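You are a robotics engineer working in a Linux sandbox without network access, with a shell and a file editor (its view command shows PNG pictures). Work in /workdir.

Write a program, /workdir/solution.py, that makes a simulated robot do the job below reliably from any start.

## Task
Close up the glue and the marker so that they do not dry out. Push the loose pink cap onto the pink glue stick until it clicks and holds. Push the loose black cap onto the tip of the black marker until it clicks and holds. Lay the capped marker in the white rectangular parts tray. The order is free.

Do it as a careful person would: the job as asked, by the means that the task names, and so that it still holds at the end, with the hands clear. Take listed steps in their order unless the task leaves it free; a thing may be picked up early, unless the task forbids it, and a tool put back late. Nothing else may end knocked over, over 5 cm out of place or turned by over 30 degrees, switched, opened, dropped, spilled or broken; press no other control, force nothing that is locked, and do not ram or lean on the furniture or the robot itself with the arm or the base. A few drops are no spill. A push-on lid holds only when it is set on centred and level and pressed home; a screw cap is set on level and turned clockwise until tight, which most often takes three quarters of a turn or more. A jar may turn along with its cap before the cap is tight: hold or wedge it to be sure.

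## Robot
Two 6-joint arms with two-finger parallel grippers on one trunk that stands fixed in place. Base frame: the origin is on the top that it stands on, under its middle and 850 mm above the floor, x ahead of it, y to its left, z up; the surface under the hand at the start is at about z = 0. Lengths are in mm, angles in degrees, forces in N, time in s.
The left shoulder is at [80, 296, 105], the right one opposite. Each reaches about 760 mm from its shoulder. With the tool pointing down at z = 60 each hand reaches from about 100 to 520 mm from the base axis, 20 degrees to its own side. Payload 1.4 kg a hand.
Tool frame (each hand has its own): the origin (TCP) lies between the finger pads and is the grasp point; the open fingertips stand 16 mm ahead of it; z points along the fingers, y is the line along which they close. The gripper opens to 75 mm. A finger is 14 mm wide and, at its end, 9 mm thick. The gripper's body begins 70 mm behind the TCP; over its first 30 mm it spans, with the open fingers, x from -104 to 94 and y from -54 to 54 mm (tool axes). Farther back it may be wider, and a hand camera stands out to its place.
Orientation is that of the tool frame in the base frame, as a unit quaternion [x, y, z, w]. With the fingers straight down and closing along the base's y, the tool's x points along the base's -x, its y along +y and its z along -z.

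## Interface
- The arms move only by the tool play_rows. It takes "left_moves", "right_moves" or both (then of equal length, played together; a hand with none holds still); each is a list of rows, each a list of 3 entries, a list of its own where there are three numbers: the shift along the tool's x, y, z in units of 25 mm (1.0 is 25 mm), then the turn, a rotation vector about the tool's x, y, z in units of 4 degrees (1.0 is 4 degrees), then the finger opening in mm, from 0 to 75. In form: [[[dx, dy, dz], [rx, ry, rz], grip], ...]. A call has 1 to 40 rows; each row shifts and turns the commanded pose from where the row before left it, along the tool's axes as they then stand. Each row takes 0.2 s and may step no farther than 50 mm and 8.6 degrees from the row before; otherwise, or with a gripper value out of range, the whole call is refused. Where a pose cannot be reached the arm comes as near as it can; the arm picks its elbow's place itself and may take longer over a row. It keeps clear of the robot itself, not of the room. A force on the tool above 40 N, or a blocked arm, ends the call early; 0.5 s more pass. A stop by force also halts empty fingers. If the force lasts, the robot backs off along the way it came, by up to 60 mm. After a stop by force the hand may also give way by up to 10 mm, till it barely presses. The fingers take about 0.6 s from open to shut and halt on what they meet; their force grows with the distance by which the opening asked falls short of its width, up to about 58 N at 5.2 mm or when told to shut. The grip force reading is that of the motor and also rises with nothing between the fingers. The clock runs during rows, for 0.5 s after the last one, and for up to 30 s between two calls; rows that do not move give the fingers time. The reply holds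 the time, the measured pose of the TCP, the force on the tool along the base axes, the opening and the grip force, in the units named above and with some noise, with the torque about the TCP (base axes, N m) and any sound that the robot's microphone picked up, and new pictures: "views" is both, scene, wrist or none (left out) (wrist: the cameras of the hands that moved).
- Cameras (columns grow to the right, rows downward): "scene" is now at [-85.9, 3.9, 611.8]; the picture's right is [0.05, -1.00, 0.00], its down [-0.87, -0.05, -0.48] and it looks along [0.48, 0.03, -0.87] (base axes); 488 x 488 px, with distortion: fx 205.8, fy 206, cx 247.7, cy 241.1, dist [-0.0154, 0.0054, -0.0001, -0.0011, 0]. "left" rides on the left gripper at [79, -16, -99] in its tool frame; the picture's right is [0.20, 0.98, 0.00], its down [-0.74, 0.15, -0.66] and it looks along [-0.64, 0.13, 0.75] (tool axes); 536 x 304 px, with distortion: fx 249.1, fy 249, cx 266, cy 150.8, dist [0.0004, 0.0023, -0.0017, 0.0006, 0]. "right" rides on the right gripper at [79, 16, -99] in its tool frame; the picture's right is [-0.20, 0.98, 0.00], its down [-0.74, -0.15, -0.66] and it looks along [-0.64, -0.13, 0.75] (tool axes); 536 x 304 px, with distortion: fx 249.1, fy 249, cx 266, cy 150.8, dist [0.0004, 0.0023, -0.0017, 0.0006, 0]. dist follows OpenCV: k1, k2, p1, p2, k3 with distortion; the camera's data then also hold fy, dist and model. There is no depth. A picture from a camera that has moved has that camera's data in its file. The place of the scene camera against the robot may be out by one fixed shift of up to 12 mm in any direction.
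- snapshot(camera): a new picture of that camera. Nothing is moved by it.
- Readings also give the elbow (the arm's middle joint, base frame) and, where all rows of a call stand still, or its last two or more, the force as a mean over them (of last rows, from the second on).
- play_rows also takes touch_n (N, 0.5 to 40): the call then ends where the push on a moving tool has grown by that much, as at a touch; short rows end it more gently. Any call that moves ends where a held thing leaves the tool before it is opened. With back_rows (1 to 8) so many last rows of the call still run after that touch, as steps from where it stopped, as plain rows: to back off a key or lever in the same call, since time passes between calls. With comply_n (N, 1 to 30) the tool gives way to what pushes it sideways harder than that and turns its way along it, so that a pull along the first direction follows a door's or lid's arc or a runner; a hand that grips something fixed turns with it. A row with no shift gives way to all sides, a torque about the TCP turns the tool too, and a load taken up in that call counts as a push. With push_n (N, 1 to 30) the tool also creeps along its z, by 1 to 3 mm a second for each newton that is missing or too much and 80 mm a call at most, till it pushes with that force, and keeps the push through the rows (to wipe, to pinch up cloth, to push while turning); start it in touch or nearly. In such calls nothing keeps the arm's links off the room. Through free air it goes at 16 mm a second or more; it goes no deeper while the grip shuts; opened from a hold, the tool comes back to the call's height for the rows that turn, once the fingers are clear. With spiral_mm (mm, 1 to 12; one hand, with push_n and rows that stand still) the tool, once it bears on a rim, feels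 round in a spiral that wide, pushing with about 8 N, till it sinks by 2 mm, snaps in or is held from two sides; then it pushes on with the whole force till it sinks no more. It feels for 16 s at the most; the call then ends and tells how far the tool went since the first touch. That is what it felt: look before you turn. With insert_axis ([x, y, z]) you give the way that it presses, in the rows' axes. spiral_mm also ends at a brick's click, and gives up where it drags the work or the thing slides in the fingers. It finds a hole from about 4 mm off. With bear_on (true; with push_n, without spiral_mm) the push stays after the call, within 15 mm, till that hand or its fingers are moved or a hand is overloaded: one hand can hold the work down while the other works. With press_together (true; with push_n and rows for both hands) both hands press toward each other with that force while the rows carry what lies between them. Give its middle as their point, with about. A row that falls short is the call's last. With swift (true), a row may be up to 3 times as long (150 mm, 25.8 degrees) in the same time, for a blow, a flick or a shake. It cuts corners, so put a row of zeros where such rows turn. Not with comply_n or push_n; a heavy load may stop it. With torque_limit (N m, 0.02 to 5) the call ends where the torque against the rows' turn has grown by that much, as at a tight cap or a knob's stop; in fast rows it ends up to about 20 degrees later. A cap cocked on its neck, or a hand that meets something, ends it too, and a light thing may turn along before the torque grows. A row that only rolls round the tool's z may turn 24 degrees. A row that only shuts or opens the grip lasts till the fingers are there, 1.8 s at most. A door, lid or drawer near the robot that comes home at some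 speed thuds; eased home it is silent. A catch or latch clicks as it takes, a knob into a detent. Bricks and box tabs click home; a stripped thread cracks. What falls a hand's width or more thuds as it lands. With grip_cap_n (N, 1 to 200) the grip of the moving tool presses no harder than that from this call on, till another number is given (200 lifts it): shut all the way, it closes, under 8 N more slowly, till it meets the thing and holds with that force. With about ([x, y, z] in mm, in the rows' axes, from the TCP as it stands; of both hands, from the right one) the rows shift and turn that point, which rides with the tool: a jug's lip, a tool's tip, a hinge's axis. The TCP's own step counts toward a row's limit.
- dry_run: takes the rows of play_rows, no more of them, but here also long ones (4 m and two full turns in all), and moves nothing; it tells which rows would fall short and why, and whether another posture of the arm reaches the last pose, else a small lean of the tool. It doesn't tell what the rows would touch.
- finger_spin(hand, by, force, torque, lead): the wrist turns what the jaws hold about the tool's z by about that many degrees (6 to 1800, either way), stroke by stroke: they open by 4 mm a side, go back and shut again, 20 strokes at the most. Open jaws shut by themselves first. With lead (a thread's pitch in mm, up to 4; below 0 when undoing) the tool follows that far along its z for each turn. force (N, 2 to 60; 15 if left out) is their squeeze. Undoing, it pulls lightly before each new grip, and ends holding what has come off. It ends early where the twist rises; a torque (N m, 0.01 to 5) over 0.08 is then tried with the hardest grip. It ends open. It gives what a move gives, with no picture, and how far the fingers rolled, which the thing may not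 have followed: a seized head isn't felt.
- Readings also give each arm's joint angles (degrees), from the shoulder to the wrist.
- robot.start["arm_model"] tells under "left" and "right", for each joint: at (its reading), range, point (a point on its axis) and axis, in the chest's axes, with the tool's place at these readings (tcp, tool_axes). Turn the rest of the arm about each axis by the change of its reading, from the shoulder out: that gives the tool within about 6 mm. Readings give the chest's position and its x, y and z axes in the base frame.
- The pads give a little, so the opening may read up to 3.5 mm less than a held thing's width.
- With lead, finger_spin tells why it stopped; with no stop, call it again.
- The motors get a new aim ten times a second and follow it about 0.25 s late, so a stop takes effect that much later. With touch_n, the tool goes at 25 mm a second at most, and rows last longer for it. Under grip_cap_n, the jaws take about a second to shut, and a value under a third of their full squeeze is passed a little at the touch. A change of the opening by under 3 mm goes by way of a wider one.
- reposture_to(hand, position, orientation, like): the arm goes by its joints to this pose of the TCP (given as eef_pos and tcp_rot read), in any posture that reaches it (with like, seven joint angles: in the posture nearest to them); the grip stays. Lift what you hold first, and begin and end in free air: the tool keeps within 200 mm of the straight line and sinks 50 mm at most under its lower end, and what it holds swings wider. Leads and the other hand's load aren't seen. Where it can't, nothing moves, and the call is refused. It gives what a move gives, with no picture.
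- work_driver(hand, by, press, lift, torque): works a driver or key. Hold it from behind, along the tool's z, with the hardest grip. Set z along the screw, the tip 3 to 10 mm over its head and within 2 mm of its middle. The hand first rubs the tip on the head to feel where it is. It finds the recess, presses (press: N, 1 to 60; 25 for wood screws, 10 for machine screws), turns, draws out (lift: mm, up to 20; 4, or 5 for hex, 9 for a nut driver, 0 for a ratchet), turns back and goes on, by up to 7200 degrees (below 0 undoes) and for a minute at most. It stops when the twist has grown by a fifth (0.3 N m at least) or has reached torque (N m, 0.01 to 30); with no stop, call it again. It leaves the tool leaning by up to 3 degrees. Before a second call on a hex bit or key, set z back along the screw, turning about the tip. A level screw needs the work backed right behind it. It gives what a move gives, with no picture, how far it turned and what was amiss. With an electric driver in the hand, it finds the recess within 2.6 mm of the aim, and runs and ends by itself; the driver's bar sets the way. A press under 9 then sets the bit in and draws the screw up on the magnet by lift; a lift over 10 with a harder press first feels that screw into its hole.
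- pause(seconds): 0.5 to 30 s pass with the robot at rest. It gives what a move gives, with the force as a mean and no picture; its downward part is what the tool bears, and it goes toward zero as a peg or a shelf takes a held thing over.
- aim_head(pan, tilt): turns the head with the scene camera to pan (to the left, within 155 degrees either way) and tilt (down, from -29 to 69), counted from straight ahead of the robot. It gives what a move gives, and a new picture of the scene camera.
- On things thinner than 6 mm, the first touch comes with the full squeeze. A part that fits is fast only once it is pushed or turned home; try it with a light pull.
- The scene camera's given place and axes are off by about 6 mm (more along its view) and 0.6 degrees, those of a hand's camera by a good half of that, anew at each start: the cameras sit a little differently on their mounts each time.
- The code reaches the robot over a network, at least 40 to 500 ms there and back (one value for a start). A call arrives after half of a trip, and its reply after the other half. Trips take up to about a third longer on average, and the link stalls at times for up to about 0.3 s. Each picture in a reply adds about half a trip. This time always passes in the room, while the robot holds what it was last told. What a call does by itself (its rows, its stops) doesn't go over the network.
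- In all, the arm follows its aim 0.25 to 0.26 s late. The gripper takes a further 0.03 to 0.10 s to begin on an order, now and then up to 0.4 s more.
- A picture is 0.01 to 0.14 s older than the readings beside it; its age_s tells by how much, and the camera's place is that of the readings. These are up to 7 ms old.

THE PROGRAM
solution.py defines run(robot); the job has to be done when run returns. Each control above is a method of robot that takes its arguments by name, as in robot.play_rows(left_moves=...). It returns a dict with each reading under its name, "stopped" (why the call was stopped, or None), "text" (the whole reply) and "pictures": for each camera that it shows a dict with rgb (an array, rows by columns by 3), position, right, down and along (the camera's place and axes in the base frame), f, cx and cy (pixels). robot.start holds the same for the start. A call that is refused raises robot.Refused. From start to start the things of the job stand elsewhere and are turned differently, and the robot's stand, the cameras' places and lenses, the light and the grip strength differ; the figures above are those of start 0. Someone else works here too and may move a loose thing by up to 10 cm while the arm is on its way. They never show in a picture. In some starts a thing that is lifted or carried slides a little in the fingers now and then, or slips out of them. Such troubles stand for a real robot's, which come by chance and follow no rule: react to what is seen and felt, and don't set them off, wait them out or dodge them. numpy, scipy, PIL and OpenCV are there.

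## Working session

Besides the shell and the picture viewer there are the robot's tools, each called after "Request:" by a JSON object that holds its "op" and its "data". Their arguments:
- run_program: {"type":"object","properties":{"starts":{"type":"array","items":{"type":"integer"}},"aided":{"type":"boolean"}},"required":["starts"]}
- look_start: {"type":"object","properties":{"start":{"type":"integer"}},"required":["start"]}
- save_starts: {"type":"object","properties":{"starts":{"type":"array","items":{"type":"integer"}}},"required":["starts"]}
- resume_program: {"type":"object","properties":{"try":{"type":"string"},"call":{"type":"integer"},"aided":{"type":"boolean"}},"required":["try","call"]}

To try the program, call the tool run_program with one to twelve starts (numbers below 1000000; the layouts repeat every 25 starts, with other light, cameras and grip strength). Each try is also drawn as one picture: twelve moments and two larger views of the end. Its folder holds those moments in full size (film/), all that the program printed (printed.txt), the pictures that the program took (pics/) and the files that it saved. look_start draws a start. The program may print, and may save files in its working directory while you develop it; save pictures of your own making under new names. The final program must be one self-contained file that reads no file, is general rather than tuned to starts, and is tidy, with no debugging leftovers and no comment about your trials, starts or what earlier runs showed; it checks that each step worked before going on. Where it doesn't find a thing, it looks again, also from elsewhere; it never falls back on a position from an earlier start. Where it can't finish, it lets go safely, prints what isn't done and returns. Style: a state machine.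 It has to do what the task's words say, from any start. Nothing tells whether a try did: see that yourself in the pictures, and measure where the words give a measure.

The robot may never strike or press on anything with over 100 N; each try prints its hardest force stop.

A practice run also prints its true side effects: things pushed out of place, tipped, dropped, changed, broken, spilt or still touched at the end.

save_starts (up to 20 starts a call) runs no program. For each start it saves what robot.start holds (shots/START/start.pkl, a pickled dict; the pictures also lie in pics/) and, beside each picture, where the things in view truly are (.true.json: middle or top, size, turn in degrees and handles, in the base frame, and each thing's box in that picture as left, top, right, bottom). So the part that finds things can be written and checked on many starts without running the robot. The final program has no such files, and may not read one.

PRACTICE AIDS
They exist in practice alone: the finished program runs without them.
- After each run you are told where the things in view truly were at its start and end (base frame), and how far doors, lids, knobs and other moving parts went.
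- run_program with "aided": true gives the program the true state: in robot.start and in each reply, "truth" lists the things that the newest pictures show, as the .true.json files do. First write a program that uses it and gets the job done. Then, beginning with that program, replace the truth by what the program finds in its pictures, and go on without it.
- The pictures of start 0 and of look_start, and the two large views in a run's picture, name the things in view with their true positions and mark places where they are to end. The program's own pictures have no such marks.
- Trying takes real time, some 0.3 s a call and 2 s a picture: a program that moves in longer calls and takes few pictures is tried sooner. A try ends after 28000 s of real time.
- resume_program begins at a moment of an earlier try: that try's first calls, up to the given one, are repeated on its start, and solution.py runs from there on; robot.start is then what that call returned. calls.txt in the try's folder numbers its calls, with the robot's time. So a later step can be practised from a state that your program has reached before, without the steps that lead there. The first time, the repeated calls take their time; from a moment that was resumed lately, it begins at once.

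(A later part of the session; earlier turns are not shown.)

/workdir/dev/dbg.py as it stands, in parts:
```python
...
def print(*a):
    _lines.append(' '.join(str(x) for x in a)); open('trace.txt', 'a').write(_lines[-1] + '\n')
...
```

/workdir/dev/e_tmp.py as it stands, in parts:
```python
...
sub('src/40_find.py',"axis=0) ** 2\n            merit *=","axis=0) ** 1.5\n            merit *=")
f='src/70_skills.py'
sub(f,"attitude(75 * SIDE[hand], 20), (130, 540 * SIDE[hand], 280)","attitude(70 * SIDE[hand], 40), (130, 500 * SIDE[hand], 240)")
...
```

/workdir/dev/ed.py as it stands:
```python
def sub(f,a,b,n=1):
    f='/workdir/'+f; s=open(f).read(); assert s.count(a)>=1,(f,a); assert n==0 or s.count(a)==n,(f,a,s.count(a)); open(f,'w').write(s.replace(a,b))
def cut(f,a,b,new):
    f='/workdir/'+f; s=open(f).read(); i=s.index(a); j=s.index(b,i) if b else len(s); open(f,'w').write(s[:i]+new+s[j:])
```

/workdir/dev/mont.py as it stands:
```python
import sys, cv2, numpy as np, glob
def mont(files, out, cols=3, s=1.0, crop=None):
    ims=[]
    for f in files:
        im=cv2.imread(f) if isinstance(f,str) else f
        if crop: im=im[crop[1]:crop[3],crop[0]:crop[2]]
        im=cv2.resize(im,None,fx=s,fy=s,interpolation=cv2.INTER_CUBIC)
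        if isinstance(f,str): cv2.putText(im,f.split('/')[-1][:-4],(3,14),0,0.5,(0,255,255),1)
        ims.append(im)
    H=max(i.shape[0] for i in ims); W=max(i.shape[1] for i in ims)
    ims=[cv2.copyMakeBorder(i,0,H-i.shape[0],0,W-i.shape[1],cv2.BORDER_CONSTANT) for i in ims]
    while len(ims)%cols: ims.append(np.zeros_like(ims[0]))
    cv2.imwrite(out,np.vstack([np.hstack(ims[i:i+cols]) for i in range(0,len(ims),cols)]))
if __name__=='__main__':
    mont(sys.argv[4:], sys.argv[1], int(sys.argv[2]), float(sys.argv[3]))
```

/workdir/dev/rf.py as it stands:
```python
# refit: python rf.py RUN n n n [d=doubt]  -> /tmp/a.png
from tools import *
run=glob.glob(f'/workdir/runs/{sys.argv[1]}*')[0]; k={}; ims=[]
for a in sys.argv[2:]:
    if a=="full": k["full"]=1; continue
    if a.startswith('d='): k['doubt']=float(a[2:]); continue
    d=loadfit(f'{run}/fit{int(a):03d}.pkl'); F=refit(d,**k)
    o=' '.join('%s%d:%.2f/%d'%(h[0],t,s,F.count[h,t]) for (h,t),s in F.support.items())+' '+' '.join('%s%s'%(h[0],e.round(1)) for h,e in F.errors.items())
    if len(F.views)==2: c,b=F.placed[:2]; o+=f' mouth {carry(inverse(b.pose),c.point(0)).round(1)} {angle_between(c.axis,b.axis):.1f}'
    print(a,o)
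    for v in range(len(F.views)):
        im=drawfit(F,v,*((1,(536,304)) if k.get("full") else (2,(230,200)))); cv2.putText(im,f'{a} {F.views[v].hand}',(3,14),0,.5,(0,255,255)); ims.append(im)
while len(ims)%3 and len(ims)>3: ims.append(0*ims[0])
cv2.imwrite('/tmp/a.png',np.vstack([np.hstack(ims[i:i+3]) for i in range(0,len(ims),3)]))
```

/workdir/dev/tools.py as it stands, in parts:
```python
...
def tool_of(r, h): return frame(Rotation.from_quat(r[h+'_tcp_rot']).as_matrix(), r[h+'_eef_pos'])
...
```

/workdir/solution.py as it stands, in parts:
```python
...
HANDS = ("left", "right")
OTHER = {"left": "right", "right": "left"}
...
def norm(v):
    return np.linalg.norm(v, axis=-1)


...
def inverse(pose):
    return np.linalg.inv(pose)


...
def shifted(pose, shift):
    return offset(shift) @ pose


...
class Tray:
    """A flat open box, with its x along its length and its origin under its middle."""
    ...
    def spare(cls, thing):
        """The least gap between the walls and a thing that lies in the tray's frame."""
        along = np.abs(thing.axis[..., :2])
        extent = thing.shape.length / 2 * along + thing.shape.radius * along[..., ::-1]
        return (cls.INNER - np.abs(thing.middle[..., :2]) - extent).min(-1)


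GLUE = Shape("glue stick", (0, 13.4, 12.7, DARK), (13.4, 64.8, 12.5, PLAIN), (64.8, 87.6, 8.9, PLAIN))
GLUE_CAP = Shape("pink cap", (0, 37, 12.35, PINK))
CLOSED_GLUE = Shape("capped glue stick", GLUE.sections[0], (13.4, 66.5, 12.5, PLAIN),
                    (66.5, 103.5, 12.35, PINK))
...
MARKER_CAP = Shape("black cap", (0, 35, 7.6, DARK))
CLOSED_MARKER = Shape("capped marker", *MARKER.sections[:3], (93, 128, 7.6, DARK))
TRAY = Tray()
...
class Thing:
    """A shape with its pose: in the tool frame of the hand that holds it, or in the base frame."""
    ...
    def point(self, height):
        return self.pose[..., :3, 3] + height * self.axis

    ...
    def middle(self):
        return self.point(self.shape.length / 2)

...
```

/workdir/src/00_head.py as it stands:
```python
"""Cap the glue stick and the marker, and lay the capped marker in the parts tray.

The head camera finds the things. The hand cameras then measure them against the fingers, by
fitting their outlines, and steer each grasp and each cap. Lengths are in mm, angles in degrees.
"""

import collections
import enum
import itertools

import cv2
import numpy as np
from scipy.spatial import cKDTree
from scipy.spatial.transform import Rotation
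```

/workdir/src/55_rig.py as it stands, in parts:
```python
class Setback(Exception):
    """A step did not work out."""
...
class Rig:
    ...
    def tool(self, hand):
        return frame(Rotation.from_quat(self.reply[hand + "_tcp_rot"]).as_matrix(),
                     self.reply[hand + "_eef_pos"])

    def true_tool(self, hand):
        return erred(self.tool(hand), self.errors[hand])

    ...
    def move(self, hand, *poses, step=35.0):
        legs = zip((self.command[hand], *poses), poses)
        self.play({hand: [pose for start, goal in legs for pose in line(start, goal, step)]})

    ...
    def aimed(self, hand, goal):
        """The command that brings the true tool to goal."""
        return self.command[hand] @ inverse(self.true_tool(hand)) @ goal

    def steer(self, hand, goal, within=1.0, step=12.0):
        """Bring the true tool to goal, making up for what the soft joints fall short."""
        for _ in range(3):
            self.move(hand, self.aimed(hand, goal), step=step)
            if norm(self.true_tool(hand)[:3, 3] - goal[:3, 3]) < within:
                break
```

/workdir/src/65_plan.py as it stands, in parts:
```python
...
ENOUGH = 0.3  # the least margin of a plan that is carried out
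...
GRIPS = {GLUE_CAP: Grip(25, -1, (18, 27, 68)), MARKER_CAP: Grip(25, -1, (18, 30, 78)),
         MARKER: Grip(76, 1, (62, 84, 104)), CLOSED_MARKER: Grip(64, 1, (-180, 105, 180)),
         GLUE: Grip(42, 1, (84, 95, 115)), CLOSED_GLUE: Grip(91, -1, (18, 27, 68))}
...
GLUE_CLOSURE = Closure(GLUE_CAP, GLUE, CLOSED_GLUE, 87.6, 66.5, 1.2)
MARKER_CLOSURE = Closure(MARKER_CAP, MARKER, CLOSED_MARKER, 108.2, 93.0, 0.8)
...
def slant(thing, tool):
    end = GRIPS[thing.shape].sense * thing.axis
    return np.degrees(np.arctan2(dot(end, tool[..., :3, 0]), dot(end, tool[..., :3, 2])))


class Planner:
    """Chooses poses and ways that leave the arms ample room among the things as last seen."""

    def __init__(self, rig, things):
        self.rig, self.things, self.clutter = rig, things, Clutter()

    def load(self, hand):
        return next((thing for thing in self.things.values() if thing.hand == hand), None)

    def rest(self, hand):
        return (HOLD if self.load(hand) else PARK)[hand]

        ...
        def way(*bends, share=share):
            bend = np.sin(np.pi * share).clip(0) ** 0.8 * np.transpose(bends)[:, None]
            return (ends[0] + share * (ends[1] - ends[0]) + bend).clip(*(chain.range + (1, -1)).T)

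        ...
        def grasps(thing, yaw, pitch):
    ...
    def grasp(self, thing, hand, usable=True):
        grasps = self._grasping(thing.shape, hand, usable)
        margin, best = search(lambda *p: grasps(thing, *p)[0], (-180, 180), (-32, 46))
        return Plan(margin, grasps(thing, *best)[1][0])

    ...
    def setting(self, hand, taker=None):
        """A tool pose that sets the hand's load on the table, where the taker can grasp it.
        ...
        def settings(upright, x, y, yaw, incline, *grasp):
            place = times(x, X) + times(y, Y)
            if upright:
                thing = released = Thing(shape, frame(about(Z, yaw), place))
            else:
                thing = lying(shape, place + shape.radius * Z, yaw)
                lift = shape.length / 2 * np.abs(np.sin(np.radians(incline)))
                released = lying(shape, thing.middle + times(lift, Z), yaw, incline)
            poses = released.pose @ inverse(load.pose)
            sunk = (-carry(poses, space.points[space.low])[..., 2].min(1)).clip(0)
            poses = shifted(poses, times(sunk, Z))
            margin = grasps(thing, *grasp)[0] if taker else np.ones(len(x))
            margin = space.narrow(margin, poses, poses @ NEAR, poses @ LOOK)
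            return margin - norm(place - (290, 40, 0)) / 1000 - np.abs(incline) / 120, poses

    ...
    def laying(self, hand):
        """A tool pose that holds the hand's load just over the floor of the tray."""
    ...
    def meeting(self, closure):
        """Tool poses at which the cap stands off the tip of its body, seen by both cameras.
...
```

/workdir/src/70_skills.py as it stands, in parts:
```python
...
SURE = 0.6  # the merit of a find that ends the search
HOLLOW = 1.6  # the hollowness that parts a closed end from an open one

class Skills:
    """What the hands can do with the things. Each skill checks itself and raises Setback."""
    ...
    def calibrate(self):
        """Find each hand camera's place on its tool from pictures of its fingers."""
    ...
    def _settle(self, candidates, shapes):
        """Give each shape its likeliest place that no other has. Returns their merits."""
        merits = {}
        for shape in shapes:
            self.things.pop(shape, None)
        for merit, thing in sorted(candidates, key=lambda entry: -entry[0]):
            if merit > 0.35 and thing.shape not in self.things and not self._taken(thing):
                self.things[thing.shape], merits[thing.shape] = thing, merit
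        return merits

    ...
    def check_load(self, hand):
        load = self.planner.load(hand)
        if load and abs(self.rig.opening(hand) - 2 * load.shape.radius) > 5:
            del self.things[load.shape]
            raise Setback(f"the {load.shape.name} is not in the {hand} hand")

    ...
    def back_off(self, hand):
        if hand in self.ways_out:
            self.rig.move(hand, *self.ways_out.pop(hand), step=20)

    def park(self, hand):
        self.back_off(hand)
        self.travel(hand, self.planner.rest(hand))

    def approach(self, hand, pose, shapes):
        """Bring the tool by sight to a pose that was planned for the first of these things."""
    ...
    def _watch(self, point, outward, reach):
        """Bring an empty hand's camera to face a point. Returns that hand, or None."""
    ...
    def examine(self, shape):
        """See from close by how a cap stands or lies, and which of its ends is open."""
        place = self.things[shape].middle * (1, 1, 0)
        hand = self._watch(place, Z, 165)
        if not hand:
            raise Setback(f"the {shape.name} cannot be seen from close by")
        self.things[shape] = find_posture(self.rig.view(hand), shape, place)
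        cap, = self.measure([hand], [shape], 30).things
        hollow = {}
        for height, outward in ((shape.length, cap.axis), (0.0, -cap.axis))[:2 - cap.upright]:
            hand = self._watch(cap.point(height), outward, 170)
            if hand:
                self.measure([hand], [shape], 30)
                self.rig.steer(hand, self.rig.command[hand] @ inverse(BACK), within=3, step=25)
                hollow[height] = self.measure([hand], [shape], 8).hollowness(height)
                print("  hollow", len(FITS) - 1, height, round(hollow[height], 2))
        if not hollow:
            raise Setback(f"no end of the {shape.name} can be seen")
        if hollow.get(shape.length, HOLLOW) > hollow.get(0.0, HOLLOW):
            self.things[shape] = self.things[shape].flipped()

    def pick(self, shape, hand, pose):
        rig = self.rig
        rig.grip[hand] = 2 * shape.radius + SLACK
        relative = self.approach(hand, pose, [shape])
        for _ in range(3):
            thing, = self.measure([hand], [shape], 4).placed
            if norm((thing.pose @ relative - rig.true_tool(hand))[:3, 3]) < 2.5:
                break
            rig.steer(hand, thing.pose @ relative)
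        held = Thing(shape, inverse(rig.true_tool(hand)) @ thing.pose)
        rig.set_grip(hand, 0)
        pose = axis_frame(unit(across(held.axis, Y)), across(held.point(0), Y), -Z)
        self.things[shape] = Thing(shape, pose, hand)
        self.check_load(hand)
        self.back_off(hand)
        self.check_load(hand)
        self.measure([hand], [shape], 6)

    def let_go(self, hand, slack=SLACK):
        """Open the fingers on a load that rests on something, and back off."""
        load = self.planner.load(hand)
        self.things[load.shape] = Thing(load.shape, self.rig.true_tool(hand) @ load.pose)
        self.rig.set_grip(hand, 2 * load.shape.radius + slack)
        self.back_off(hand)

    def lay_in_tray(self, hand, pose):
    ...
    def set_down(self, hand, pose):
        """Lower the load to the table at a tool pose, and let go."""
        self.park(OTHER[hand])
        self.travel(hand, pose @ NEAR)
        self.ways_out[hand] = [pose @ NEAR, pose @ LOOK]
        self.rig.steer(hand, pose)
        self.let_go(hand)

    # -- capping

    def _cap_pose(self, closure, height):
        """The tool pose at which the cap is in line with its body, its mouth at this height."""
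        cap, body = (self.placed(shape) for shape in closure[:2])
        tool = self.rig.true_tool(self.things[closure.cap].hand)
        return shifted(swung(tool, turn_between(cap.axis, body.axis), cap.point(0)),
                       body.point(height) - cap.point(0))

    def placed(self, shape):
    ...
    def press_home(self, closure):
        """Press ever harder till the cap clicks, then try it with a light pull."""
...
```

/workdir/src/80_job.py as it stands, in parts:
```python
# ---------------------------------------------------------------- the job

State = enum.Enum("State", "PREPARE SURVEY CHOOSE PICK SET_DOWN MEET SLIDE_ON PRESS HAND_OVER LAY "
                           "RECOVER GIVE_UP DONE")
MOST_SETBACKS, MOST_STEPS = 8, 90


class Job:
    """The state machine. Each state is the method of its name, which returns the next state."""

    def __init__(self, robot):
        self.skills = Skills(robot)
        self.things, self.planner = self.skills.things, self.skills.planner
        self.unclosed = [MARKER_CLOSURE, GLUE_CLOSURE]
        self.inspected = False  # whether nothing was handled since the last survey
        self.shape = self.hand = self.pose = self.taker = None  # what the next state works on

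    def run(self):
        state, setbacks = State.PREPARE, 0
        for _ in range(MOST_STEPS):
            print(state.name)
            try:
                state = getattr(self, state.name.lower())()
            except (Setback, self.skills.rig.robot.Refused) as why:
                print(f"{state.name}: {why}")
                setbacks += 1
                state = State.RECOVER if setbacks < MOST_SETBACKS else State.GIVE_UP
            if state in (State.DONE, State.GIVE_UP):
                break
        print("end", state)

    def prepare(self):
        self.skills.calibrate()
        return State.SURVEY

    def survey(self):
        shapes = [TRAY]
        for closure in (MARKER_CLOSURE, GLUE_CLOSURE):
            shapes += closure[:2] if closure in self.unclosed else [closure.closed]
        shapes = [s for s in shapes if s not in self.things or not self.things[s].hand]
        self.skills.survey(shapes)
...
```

View /tmp/a.png

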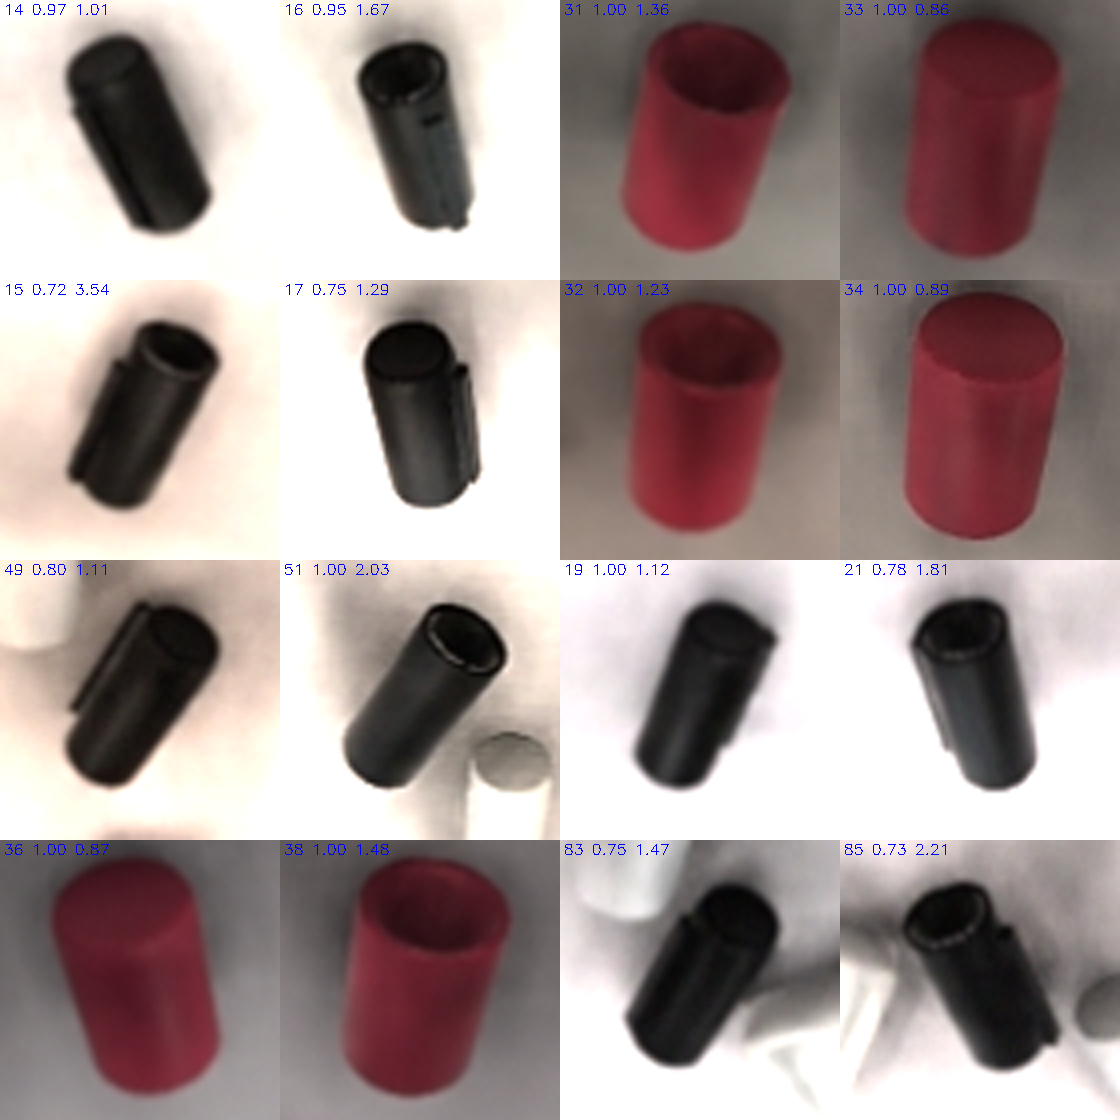

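```bash
cd /workdir/dev; cat > lg.py <<'EOF'
# python lg.py RUN_startS hand t0 t1
from tools import *
L=pickle.load(open(glob.glob(f'/workdir/runs/{sys.argv[1]}')[0]+'/log.pkl','rb')); h=sys.argv[2]
for r,c,hs in L:
    if float(sys.argv[3])<=r['time_s']<=float(sys.argv[4]) and h in hs:
        T=tool_of(r,h); print(r['time_s'],T[:3,3].round(1),'cmd-',(c[h][:3,3]-T[:3,3]).round(1),'F',r[h+'_wrist_force'],'op',r[h+'_opening'],'z',T[:3,2].round(2),r.get('heard',''))
EOF
python lg.py 022_start30 right 190 212; python rf.py 022_start30 34 35 36 37 38
```

```text
193.4 [276.8 -51.2 120.2] cmd- [ 0.6 -0.5  1.2] F [-2.5, -4.0, -2.4] op 37.2 z [ 0.15 -0.06 -0.99] 
195.2 [329.2 -67.4  45.4] cmd- [-1.  -0.5  0.8] F [-3.6, -1.5, -1.8] op 37.2 z [ 0.12 -0.05 -0.99] 
196.0 [330.5 -68.1  47. ] cmd- [-1.1 -1.4  0.8] F [-2.5, -1.8, -0.9] op 37.2 z [ 0.11 -0.04 -0.99] 
197.5 [329.7 -68.3  17. ] cmd- [-0.2 -0.6 -0.7] F [1.9, 0.8, 3.8] op 37.2 z [ 0.1  -0.03 -0.99] 
198.3 [330.  -68.6  16.6] cmd- [ 2.1 -0.5 -1.8] F [-2.9, -1.2, 5.6] op 37.2 z [ 0.09 -0.03 -1.  ] 
199.1 [330.  -68.5  16.5] cmd- [ 4.4 -0.4 -2.9] F [-2.7, -2.2, 6.9] op 37.2 z [ 0.08 -0.04 -1.  ] 
200.3 [329.6 -68.1  16. ] cmd- [ 6.4 -1.3 -4.7] F [0.4, 1.5, 13.5] op 37.2 z [ 0.1  -0.04 -0.99] 
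201.1 [329.8 -68.5  15.7] cmd- [ 8.2 -1.8 -6.2] F [1.3, 2.1, 16.5] op 37.2 z [ 0.12 -0.05 -0.99] 
201.8 [330.  -69.2  15.5] cmd- [ 9.8 -1.6 -7.4] F [-3.3, -1.1, 17.3] op 37.2 z [ 0.12 -0.05 -0.99] 
202.9 [330.1 -69.3  15. ] cmd- [12.1 -2.3 -9.3] F [-2.9, 0.6, 23.3] op 37.2 z [ 0.12 -0.05 -0.99] 
203.7 [330.2 -69.5  14.3] cmd- [ 14.3  -2.8 -10.5] F [-3.2, 1.9, 27.6] op 37.2 z [ 0.11 -0.05 -0.99] 
204.5 [329.5 -70.1  13.7] cmd- [ 17.2  -2.8 -11.1] F [-2.9, 2.8, 27.9] op 36.7 z [ 0.11 -0.04 -0.99] 
205.6 [329.  -71.   11.8] cmd- [ 19.9  -2.5 -11.5] F [-2.8, 1.8, 29.4] op 36.8 z [ 0.11 -0.05 -0.99] 
206.4 [329.5 -70.5  11.4] cmd- [ 22.   -2.7 -11.4] F [-4.5, 2.2, 28.9] op 36.8 z [ 0.11 -0.05 -0.99] 
207.3 [330.  -70.3  11.3] cmd- [ 23.6  -3.1 -11.2] F [-5.0, 1.4, 28.2] op 36.8 z [ 0.12 -0.04 -0.99] 
208.2 [328.1 -73.4  16.2] cmd- [0. 0. 0.] F [-2.4, -3.2, 8.2] op 19.8 z [ 0.11 -0.05 -0.99] 
210.2 [277.  -50.3 114.1] cmd- [ 0.4 -1.4  7.3] F [-0.7, -1.2, -3.4] op 14.6 z [ 0.14 -0.07 -0.99] 
34 r0:1.00/60 r[-8.  -1.3  5.9 -1.4 -2.2 -0.3]
35 r0:0.97/58 r[-3.9 -3.   2.9 -1.4 -3.   0. ]
36 r0:0.88/53 r[-2.5 -2.   4.3 -0.7 -1.5  0. ]
37 r0:0.88/53 r[-2.6 -0.8  5.4 -0.6 -1.3  0. ]
38 r0:0.88/53 r[-1.5 -0.2  7.1 -0.7 -1.6  0. ]
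```

View /tmp/a.png

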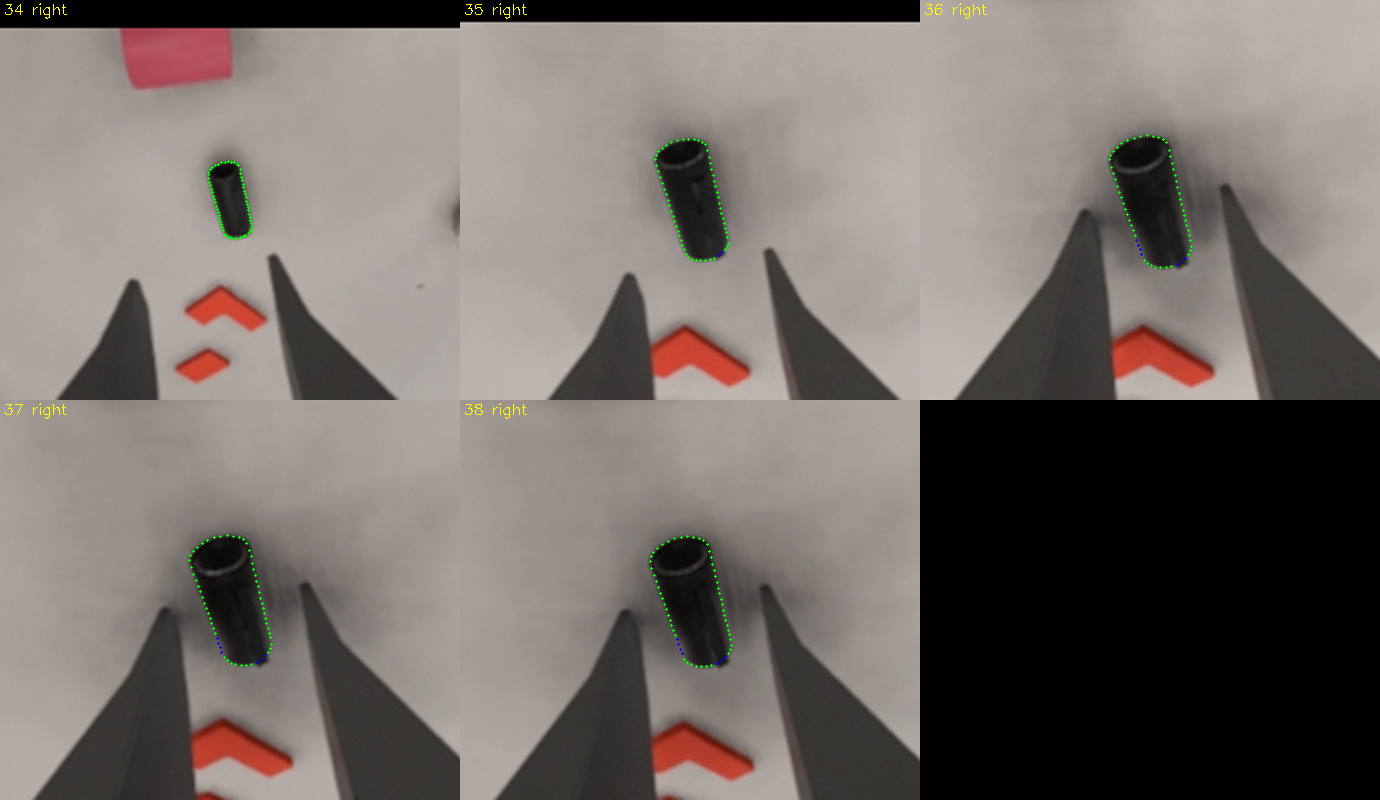

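```bash
cd /workdir/dev; cat > /tmp/e.py <<'EOF'
from ed import *
cut('src/55_rig.py','    def steer(self',None,'''    def steer(self, hand, goal, within=1.0, step=12.0):
        """Bring the true tool to goal, making up for what the soft joints fall short.

        Where something holds the tool back, it is left there without pushing.
        """
        plain = self.aimed(hand, goal)
        for _ in range(3):
            self.move(hand, self.aimed(hand, goal), step=step)
            miss = goal[:3, 3] - self.true_tool(hand)[:3, 3]
            if norm(miss) < within:
                return
        if norm(miss) > within + 1.2:
            self.move(hand, shifted(plain, -miss))

    def lower(self, hand, depth):
        """Sink the tool in short steps by depth, or till the table holds it back."""
        free = (self.tool(hand) - self.command[hand])[2, 3]
        for _ in range(depth // 2):
            self.move(hand, shifted(self.command[hand], -2 * Z))
            lag = (self.tool(hand) - self.command[hand])[2, 3] - free
            print("  lower", round(lag, 1), self.reply[hand + "_wrist_force"][2])
            if lag > 3:
                self.move(hand, shifted(self.command[hand], (lag - 1) * Z))
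                return


''')
sub('src/70_skills.py','''        relative = self.approach(hand, pose, [shape])
        for _ in range(3):''','''        relative = self.approach(hand, shifted(pose, 4 * Z), [shape])
        for _ in range(3):''')
sub('src/70_skills.py','''        held = Thing(shape, inverse(rig.true_tool(hand)) @ thing.pose)
''','''        rig.lower(hand, 4)
        held = Thing(shape, inverse(rig.true_tool(hand)) @ thing.pose)
''')
sub('src/70_skills.py','''        self.rig.steer(hand, pose)
        self.let_go(hand)''','''        self.rig.steer(hand, shifted(pose, 10 * Z), within=2)
        self.rig.lower(hand, 22)
        self.let_go(hand)''')
sub('src/70_skills.py','hand = self._watch(place, Z, 165)','hand = self._watch(place, Z, 185)')
sub('src/70_skills.py','hand = self._watch(cap.point(height), outward, 170)','hand = self._watch(cap.point(height), outward, 175)')
sub('src/70_skills.py','if hollow.get(shape.length, HOLLOW) > hollow.get(0.0, HOLLOW):','if hollow.get(shape.length, HOLLOW[shape]) > hollow.get(0.0, HOLLOW[shape]):')
sub('src/70_skills.py','HOLLOW = 1.6  # the hollowness that parts a closed end from an open one','HOLLOW = {MARKER_CAP: 1.6, GLUE_CAP: 1.1}  # the hollowness between a closed and an open end')
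sub('src/70_skills.py','''        for shape in shapes:
            if shape not in self.things:
                raise Setback(f"the {shape.name} is nowhere to be seen")

''','''
''')
sub('src/65_plan.py','margin = grasps(thing, *grasp)[0] if taker else np.ones(len(x))','''taken = taker and not (upright and shape is GLUE)
            margin = grasps(thing, *grasp)[0] if taken else np.ones(len(x))''')
open('/workdir/src/80_job.py','w').write('''# ---------------------------------------------------------------- the job

State = enum.Enum("State", "PREPARE SURVEY CHOOSE EXAMINE PICK SET_DOWN MEET SLIDE_ON PRESS "
                           "HAND_OVER LAY RECOVER GIVE_UP DONE")
MOST_RECOVERIES = 14  # for each of the two closures


class Job:
    """The state machine. Each state is the method of its name, which returns the next state."""

    def __init__(self, robot):
        self.skills = Skills(robot)
        self.things, self.planner = self.skills.things, self.skills.planner
        self.closures = [MARKER_CLOSURE, GLUE_CLOSURE]  # those not given up
        self.closed = []  # those that clicked and held
        self.laid = False  # whether a hand's camera saw the marker lie in the tray
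        self.unexamined = []  # caps of which only the head has seen how they lie
        self.inspected = False  # whether nothing was handled since the last survey
        self.recoveries = 0
        self.closure = self.shape = self.hand = self.pose = self.taker = None  # the work in hand

    def run(self):
        state = State.PREPARE
        while state is not State.DONE:
            print(state.name)
            try:
                state = getattr(self, state.name.lower())()
            except (Setback, self.skills.rig.robot.Refused, np.linalg.LinAlgError) as why:
                print(f"{state.name}: {why}")
                state = State.RECOVER
            if state is State.RECOVER:
                self.recoveries += 1
                if self.recoveries > MOST_RECOVERIES:
                    state = State.GIVE_UP
        print("end", "DONE" if len(self.closures) == 2 else "FAILED")

    def prepare(self):
        self.skills.calibrate()
        return State.SURVEY

    def survey(self):
        shapes = [TRAY]
        for closure in (MARKER_CLOSURE, GLUE_CLOSURE):
            shapes += [closure.closed] if closure in self.closed else closure[:2]
        shapes = [s for s in shapes if s not in self.things or not self.things[s].hand]
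        self.skills.survey(shapes)
        self.unexamined = [cap for cap in HOLLOW if cap in shapes and cap in self.things
                           and (self.recoveries or not self.things[cap].upright)]
        self.inspected = True
        return State.CHOOSE

    def _thing(self, shape):
        if shape not in self.things:
            raise Setback(f"the {shape.name} is nowhere to be seen")
        return self.things[shape]

    def _spare_in_tray(self):
        pose = inverse(self._thing(TRAY).pose) @ self._thing(CLOSED_MARKER).pose
        return Tray.spare(Thing(CLOSED_MARKER, pose))

    def _tray_hand(self):
        return "left" if self._thing(TRAY).middle[1] > 0 else "right"

    def choose(self):
        for self.closure in self.closures:
            if self.closure not in self.closed:
                return self._gather()
            thing = self._thing(self.closure.closed)
            if thing.hand:
                self.hand, self.taker = thing.hand, None
                return State.LAY if thing.shape is CLOSED_MARKER else State.SET_DOWN
            if thing.shape is CLOSED_MARKER and self._spare_in_tray() < (-12 if self.laid else -2):
                self.laid = False
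                return self._fetch([thing])
            if thing.shape is CLOSED_GLUE and not thing.upright:
                return self._fetch([thing])
        return State.DONE if self.inspected else State.RECOVER

    def _gather(self):
        """Get the cap in hand, and its body too, unless that is a glue stick that stands."""
        body, cap = self._thing(self.closure.body), self._thing(self.closure.cap)
        if cap.shape in self.unexamined:
            return State.EXAMINE
        parts = [t for t in (body, cap) if not t.hand and not (t.shape is GLUE and t.upright)]
        return self._fetch(parts) if parts else State.MEET

    def _fetch(self, things):
        """Share the things out among the free hands. One that is awkward is first set elsewhere."""
        free = [hand for hand in HANDS if not self.planner.load(hand)]
        if things[0].shape is GLUE_CAP or (things[0].shape is CLOSED_MARKER
                                           and self._tray_hand() == "right"):
            free.reverse()
        options = []
        for hands in itertools.permutations(free, len(things)):
            options.append([(self.planner.grasp(thing, hand), thing, hand)
                            for thing, hand in zip(things, hands)])
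            print("  plan", [(round(float(p.margin), 2), t.shape.name, h) for p, t, h in options[-1]])
            if min(plan.margin for plan, _, _ in options[-1]) > ENOUGH:
                return self._begin_pick(*options[-1][0])
        _, thing, taker = min(options[0], key=lambda entry: entry[0].margin)
        return self._relocate(thing, taker, [e for option in options for e in option if e[1] is not thing])

    def _relocate(self, thing, taker, others=()):
        """Take up a thing anyhow, to set it down for the taker. Failing that, clear the way."""
        free = [hand for hand in HANDS if not self.planner.load(hand)]
        plan, hand = max(((self.planner.grasp(thing, hand, usable=False), hand) for hand in free),
                         key=lambda entry: entry[0].margin)
        print("  anyhow", round(float(plan.margin), 2), thing.shape.name, hand)
        others = [entry for entry in others if entry[0].margin > ENOUGH]
        if plan.margin > ENOUGH or (plan.margin > 0 and not others):
            return self._begin_pick(plan, thing, hand, taker)
        if others:
            return self._begin_pick(*others[0])
        if len(free) == 1:
            self.hand = self.taker = OTHER[free[0]]
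            return State.SET_DOWN
        raise Setback(f"no hand can grasp the {thing.shape.name}")

    def _begin_pick(self, plan, thing, hand, taker=None):
        self.pose, self.shape, self.hand, self.taker = plan.pose, thing.shape, hand, taker
        return State.PICK

    def examine(self):
        self.skills.examine(self.closure.cap)
        self.unexamined.remove(self.closure.cap)
        return State.CHOOSE

    def pick(self):
        self.inspected = False
        self.skills.pick(self.shape, self.hand, self.pose)
        return State.SET_DOWN if self.taker else State.CHOOSE

    def set_down(self):
        load = self.planner.load(self.hand)
        plan = self.planner.setting(self.hand, self.taker)
        print("  plan", round(plan.margin, 2), plan.pose[:3, 3].round())
        if plan.margin < 0:
            raise Setback(f"there is no place for the {load.shape.name}")
        self.skills.set_down(self.hand, plan.pose)
        return State.RECOVER

    def meet(self):
        """With no room to meet, the load that sits worst is taken anew, or the stick moved."""
        self.inspected = False
        cap, body = self.things[self.closure.cap], self.things[self.closure.body]
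        plan = self.planner.meeting(self.closure)
        print("  plan", round(plan.margin, 2), [p[:3, 3].round() for p in plan.pose.values()], [round(float(slant(t, np.eye(4)))) for t in (cap, body) if t.hand])
        if plan.margin > ENOUGH:
            self.skills.meet(self.closure, plan.pose)
            return State.SLIDE_ON
        worst = max((thing for thing in (cap, body) if thing.hand), key=misgrip)
        if misgrip(worst) < 0 and not body.hand:
            return self._relocate(body, cap.hand)
        self.hand = self.taker = worst.hand
        return State.SET_DOWN

    def slide_on(self):
        self.skills.slide_on(self.closure)
        return State.PRESS

    def press(self):
        self.skills.press_home(self.closure)
        return State.HAND_OVER

    def hand_over(self):
        self.closed.append(self.closure)
        self.skills.hand_over(self.closure)
        return State.CHOOSE

    def lay(self):
        self.inspected = False
        self.taker = self._tray_hand()
        plan = self.planner.laying(self.hand)
        print("  plan", round(plan.margin, 2), plan.pose[:3, 3].round())
        if plan.margin < ENOUGH:
            return State.SET_DOWN
        self.skills.lay_in_tray(self.hand, plan.pose)
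        self.laid = self._spare_in_tray() > -2
        print("  spare", round(float(self._spare_in_tray()), 1))
        return State.CHOOSE

    def recover(self):
        for hand in sorted(HANDS, key=lambda hand: hand not in self.skills.ways_out):
            self.skills.check_load(hand)
            if not self.planner.load(hand):
                self.skills.rig.grip[hand] = max(self.skills.rig.grip[hand], 40)
            self.skills.park(hand)
        return State.SURVEY if all(m is not None for m in self.skills.rig.mounts.values()) else State.PREPARE

    def give_up(self):
        """Set down what the hands hold, say what is left undone and go on to the rest."""
        closure = self.closure if self.closure in self.closures else self.closures[0]
        self.closures.remove(closure)
        self.recoveries = 1
        if closure not in self.closed:
            print(f"Not done: the {closure.cap.name} is not on the {closure.body.name}.")
        if closure is MARKER_CLOSURE:
            print("Not done: the capped marker was not seen to lie in the tray.")
        elif closure in self.closed:
            print("Not done: the capped glue stick was not seen to stand on the table.")
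        for hand in HANDS:
            with contextlib.suppress(Setback, self.skills.rig.robot.Refused):
                self.skills.empty(hand)
        return State.SURVEY if self.closures else State.DONE


def run(robot):
    Job(robot).run()
''')
sub('src/00_head.py','import collections\n','import collections\nimport contextlib\n')
sub('src/65_plan.py','''class Planner:''','''def misgrip(load):
    """By how many degrees a load's slant lies beyond what is usable; below 0 if it is within."""
    least, _, most = GRIPS[load.shape].slants
    return np.abs(slant(load, np.eye(4)) - (least + most) / 2) - (most - least) / 2


class Planner:''')
sub('src/70_skills.py','''    # -- capping
''','''    def empty(self, hand):
        """Set down the hand's load, if it has one, and park it."""
        self.back_off(hand)
        if self.planner.load(hand):
            self.set_down(hand, self.planner.setting(hand).pose)
        self.park(hand)

    # -- capping
''')
EOF
PYTHONPATH=. python /tmp/e.py; python build.py dbg; python -c "import ast;ast.parse(open('/workdir/solution.py').read())"
```

```text
(no output)
```

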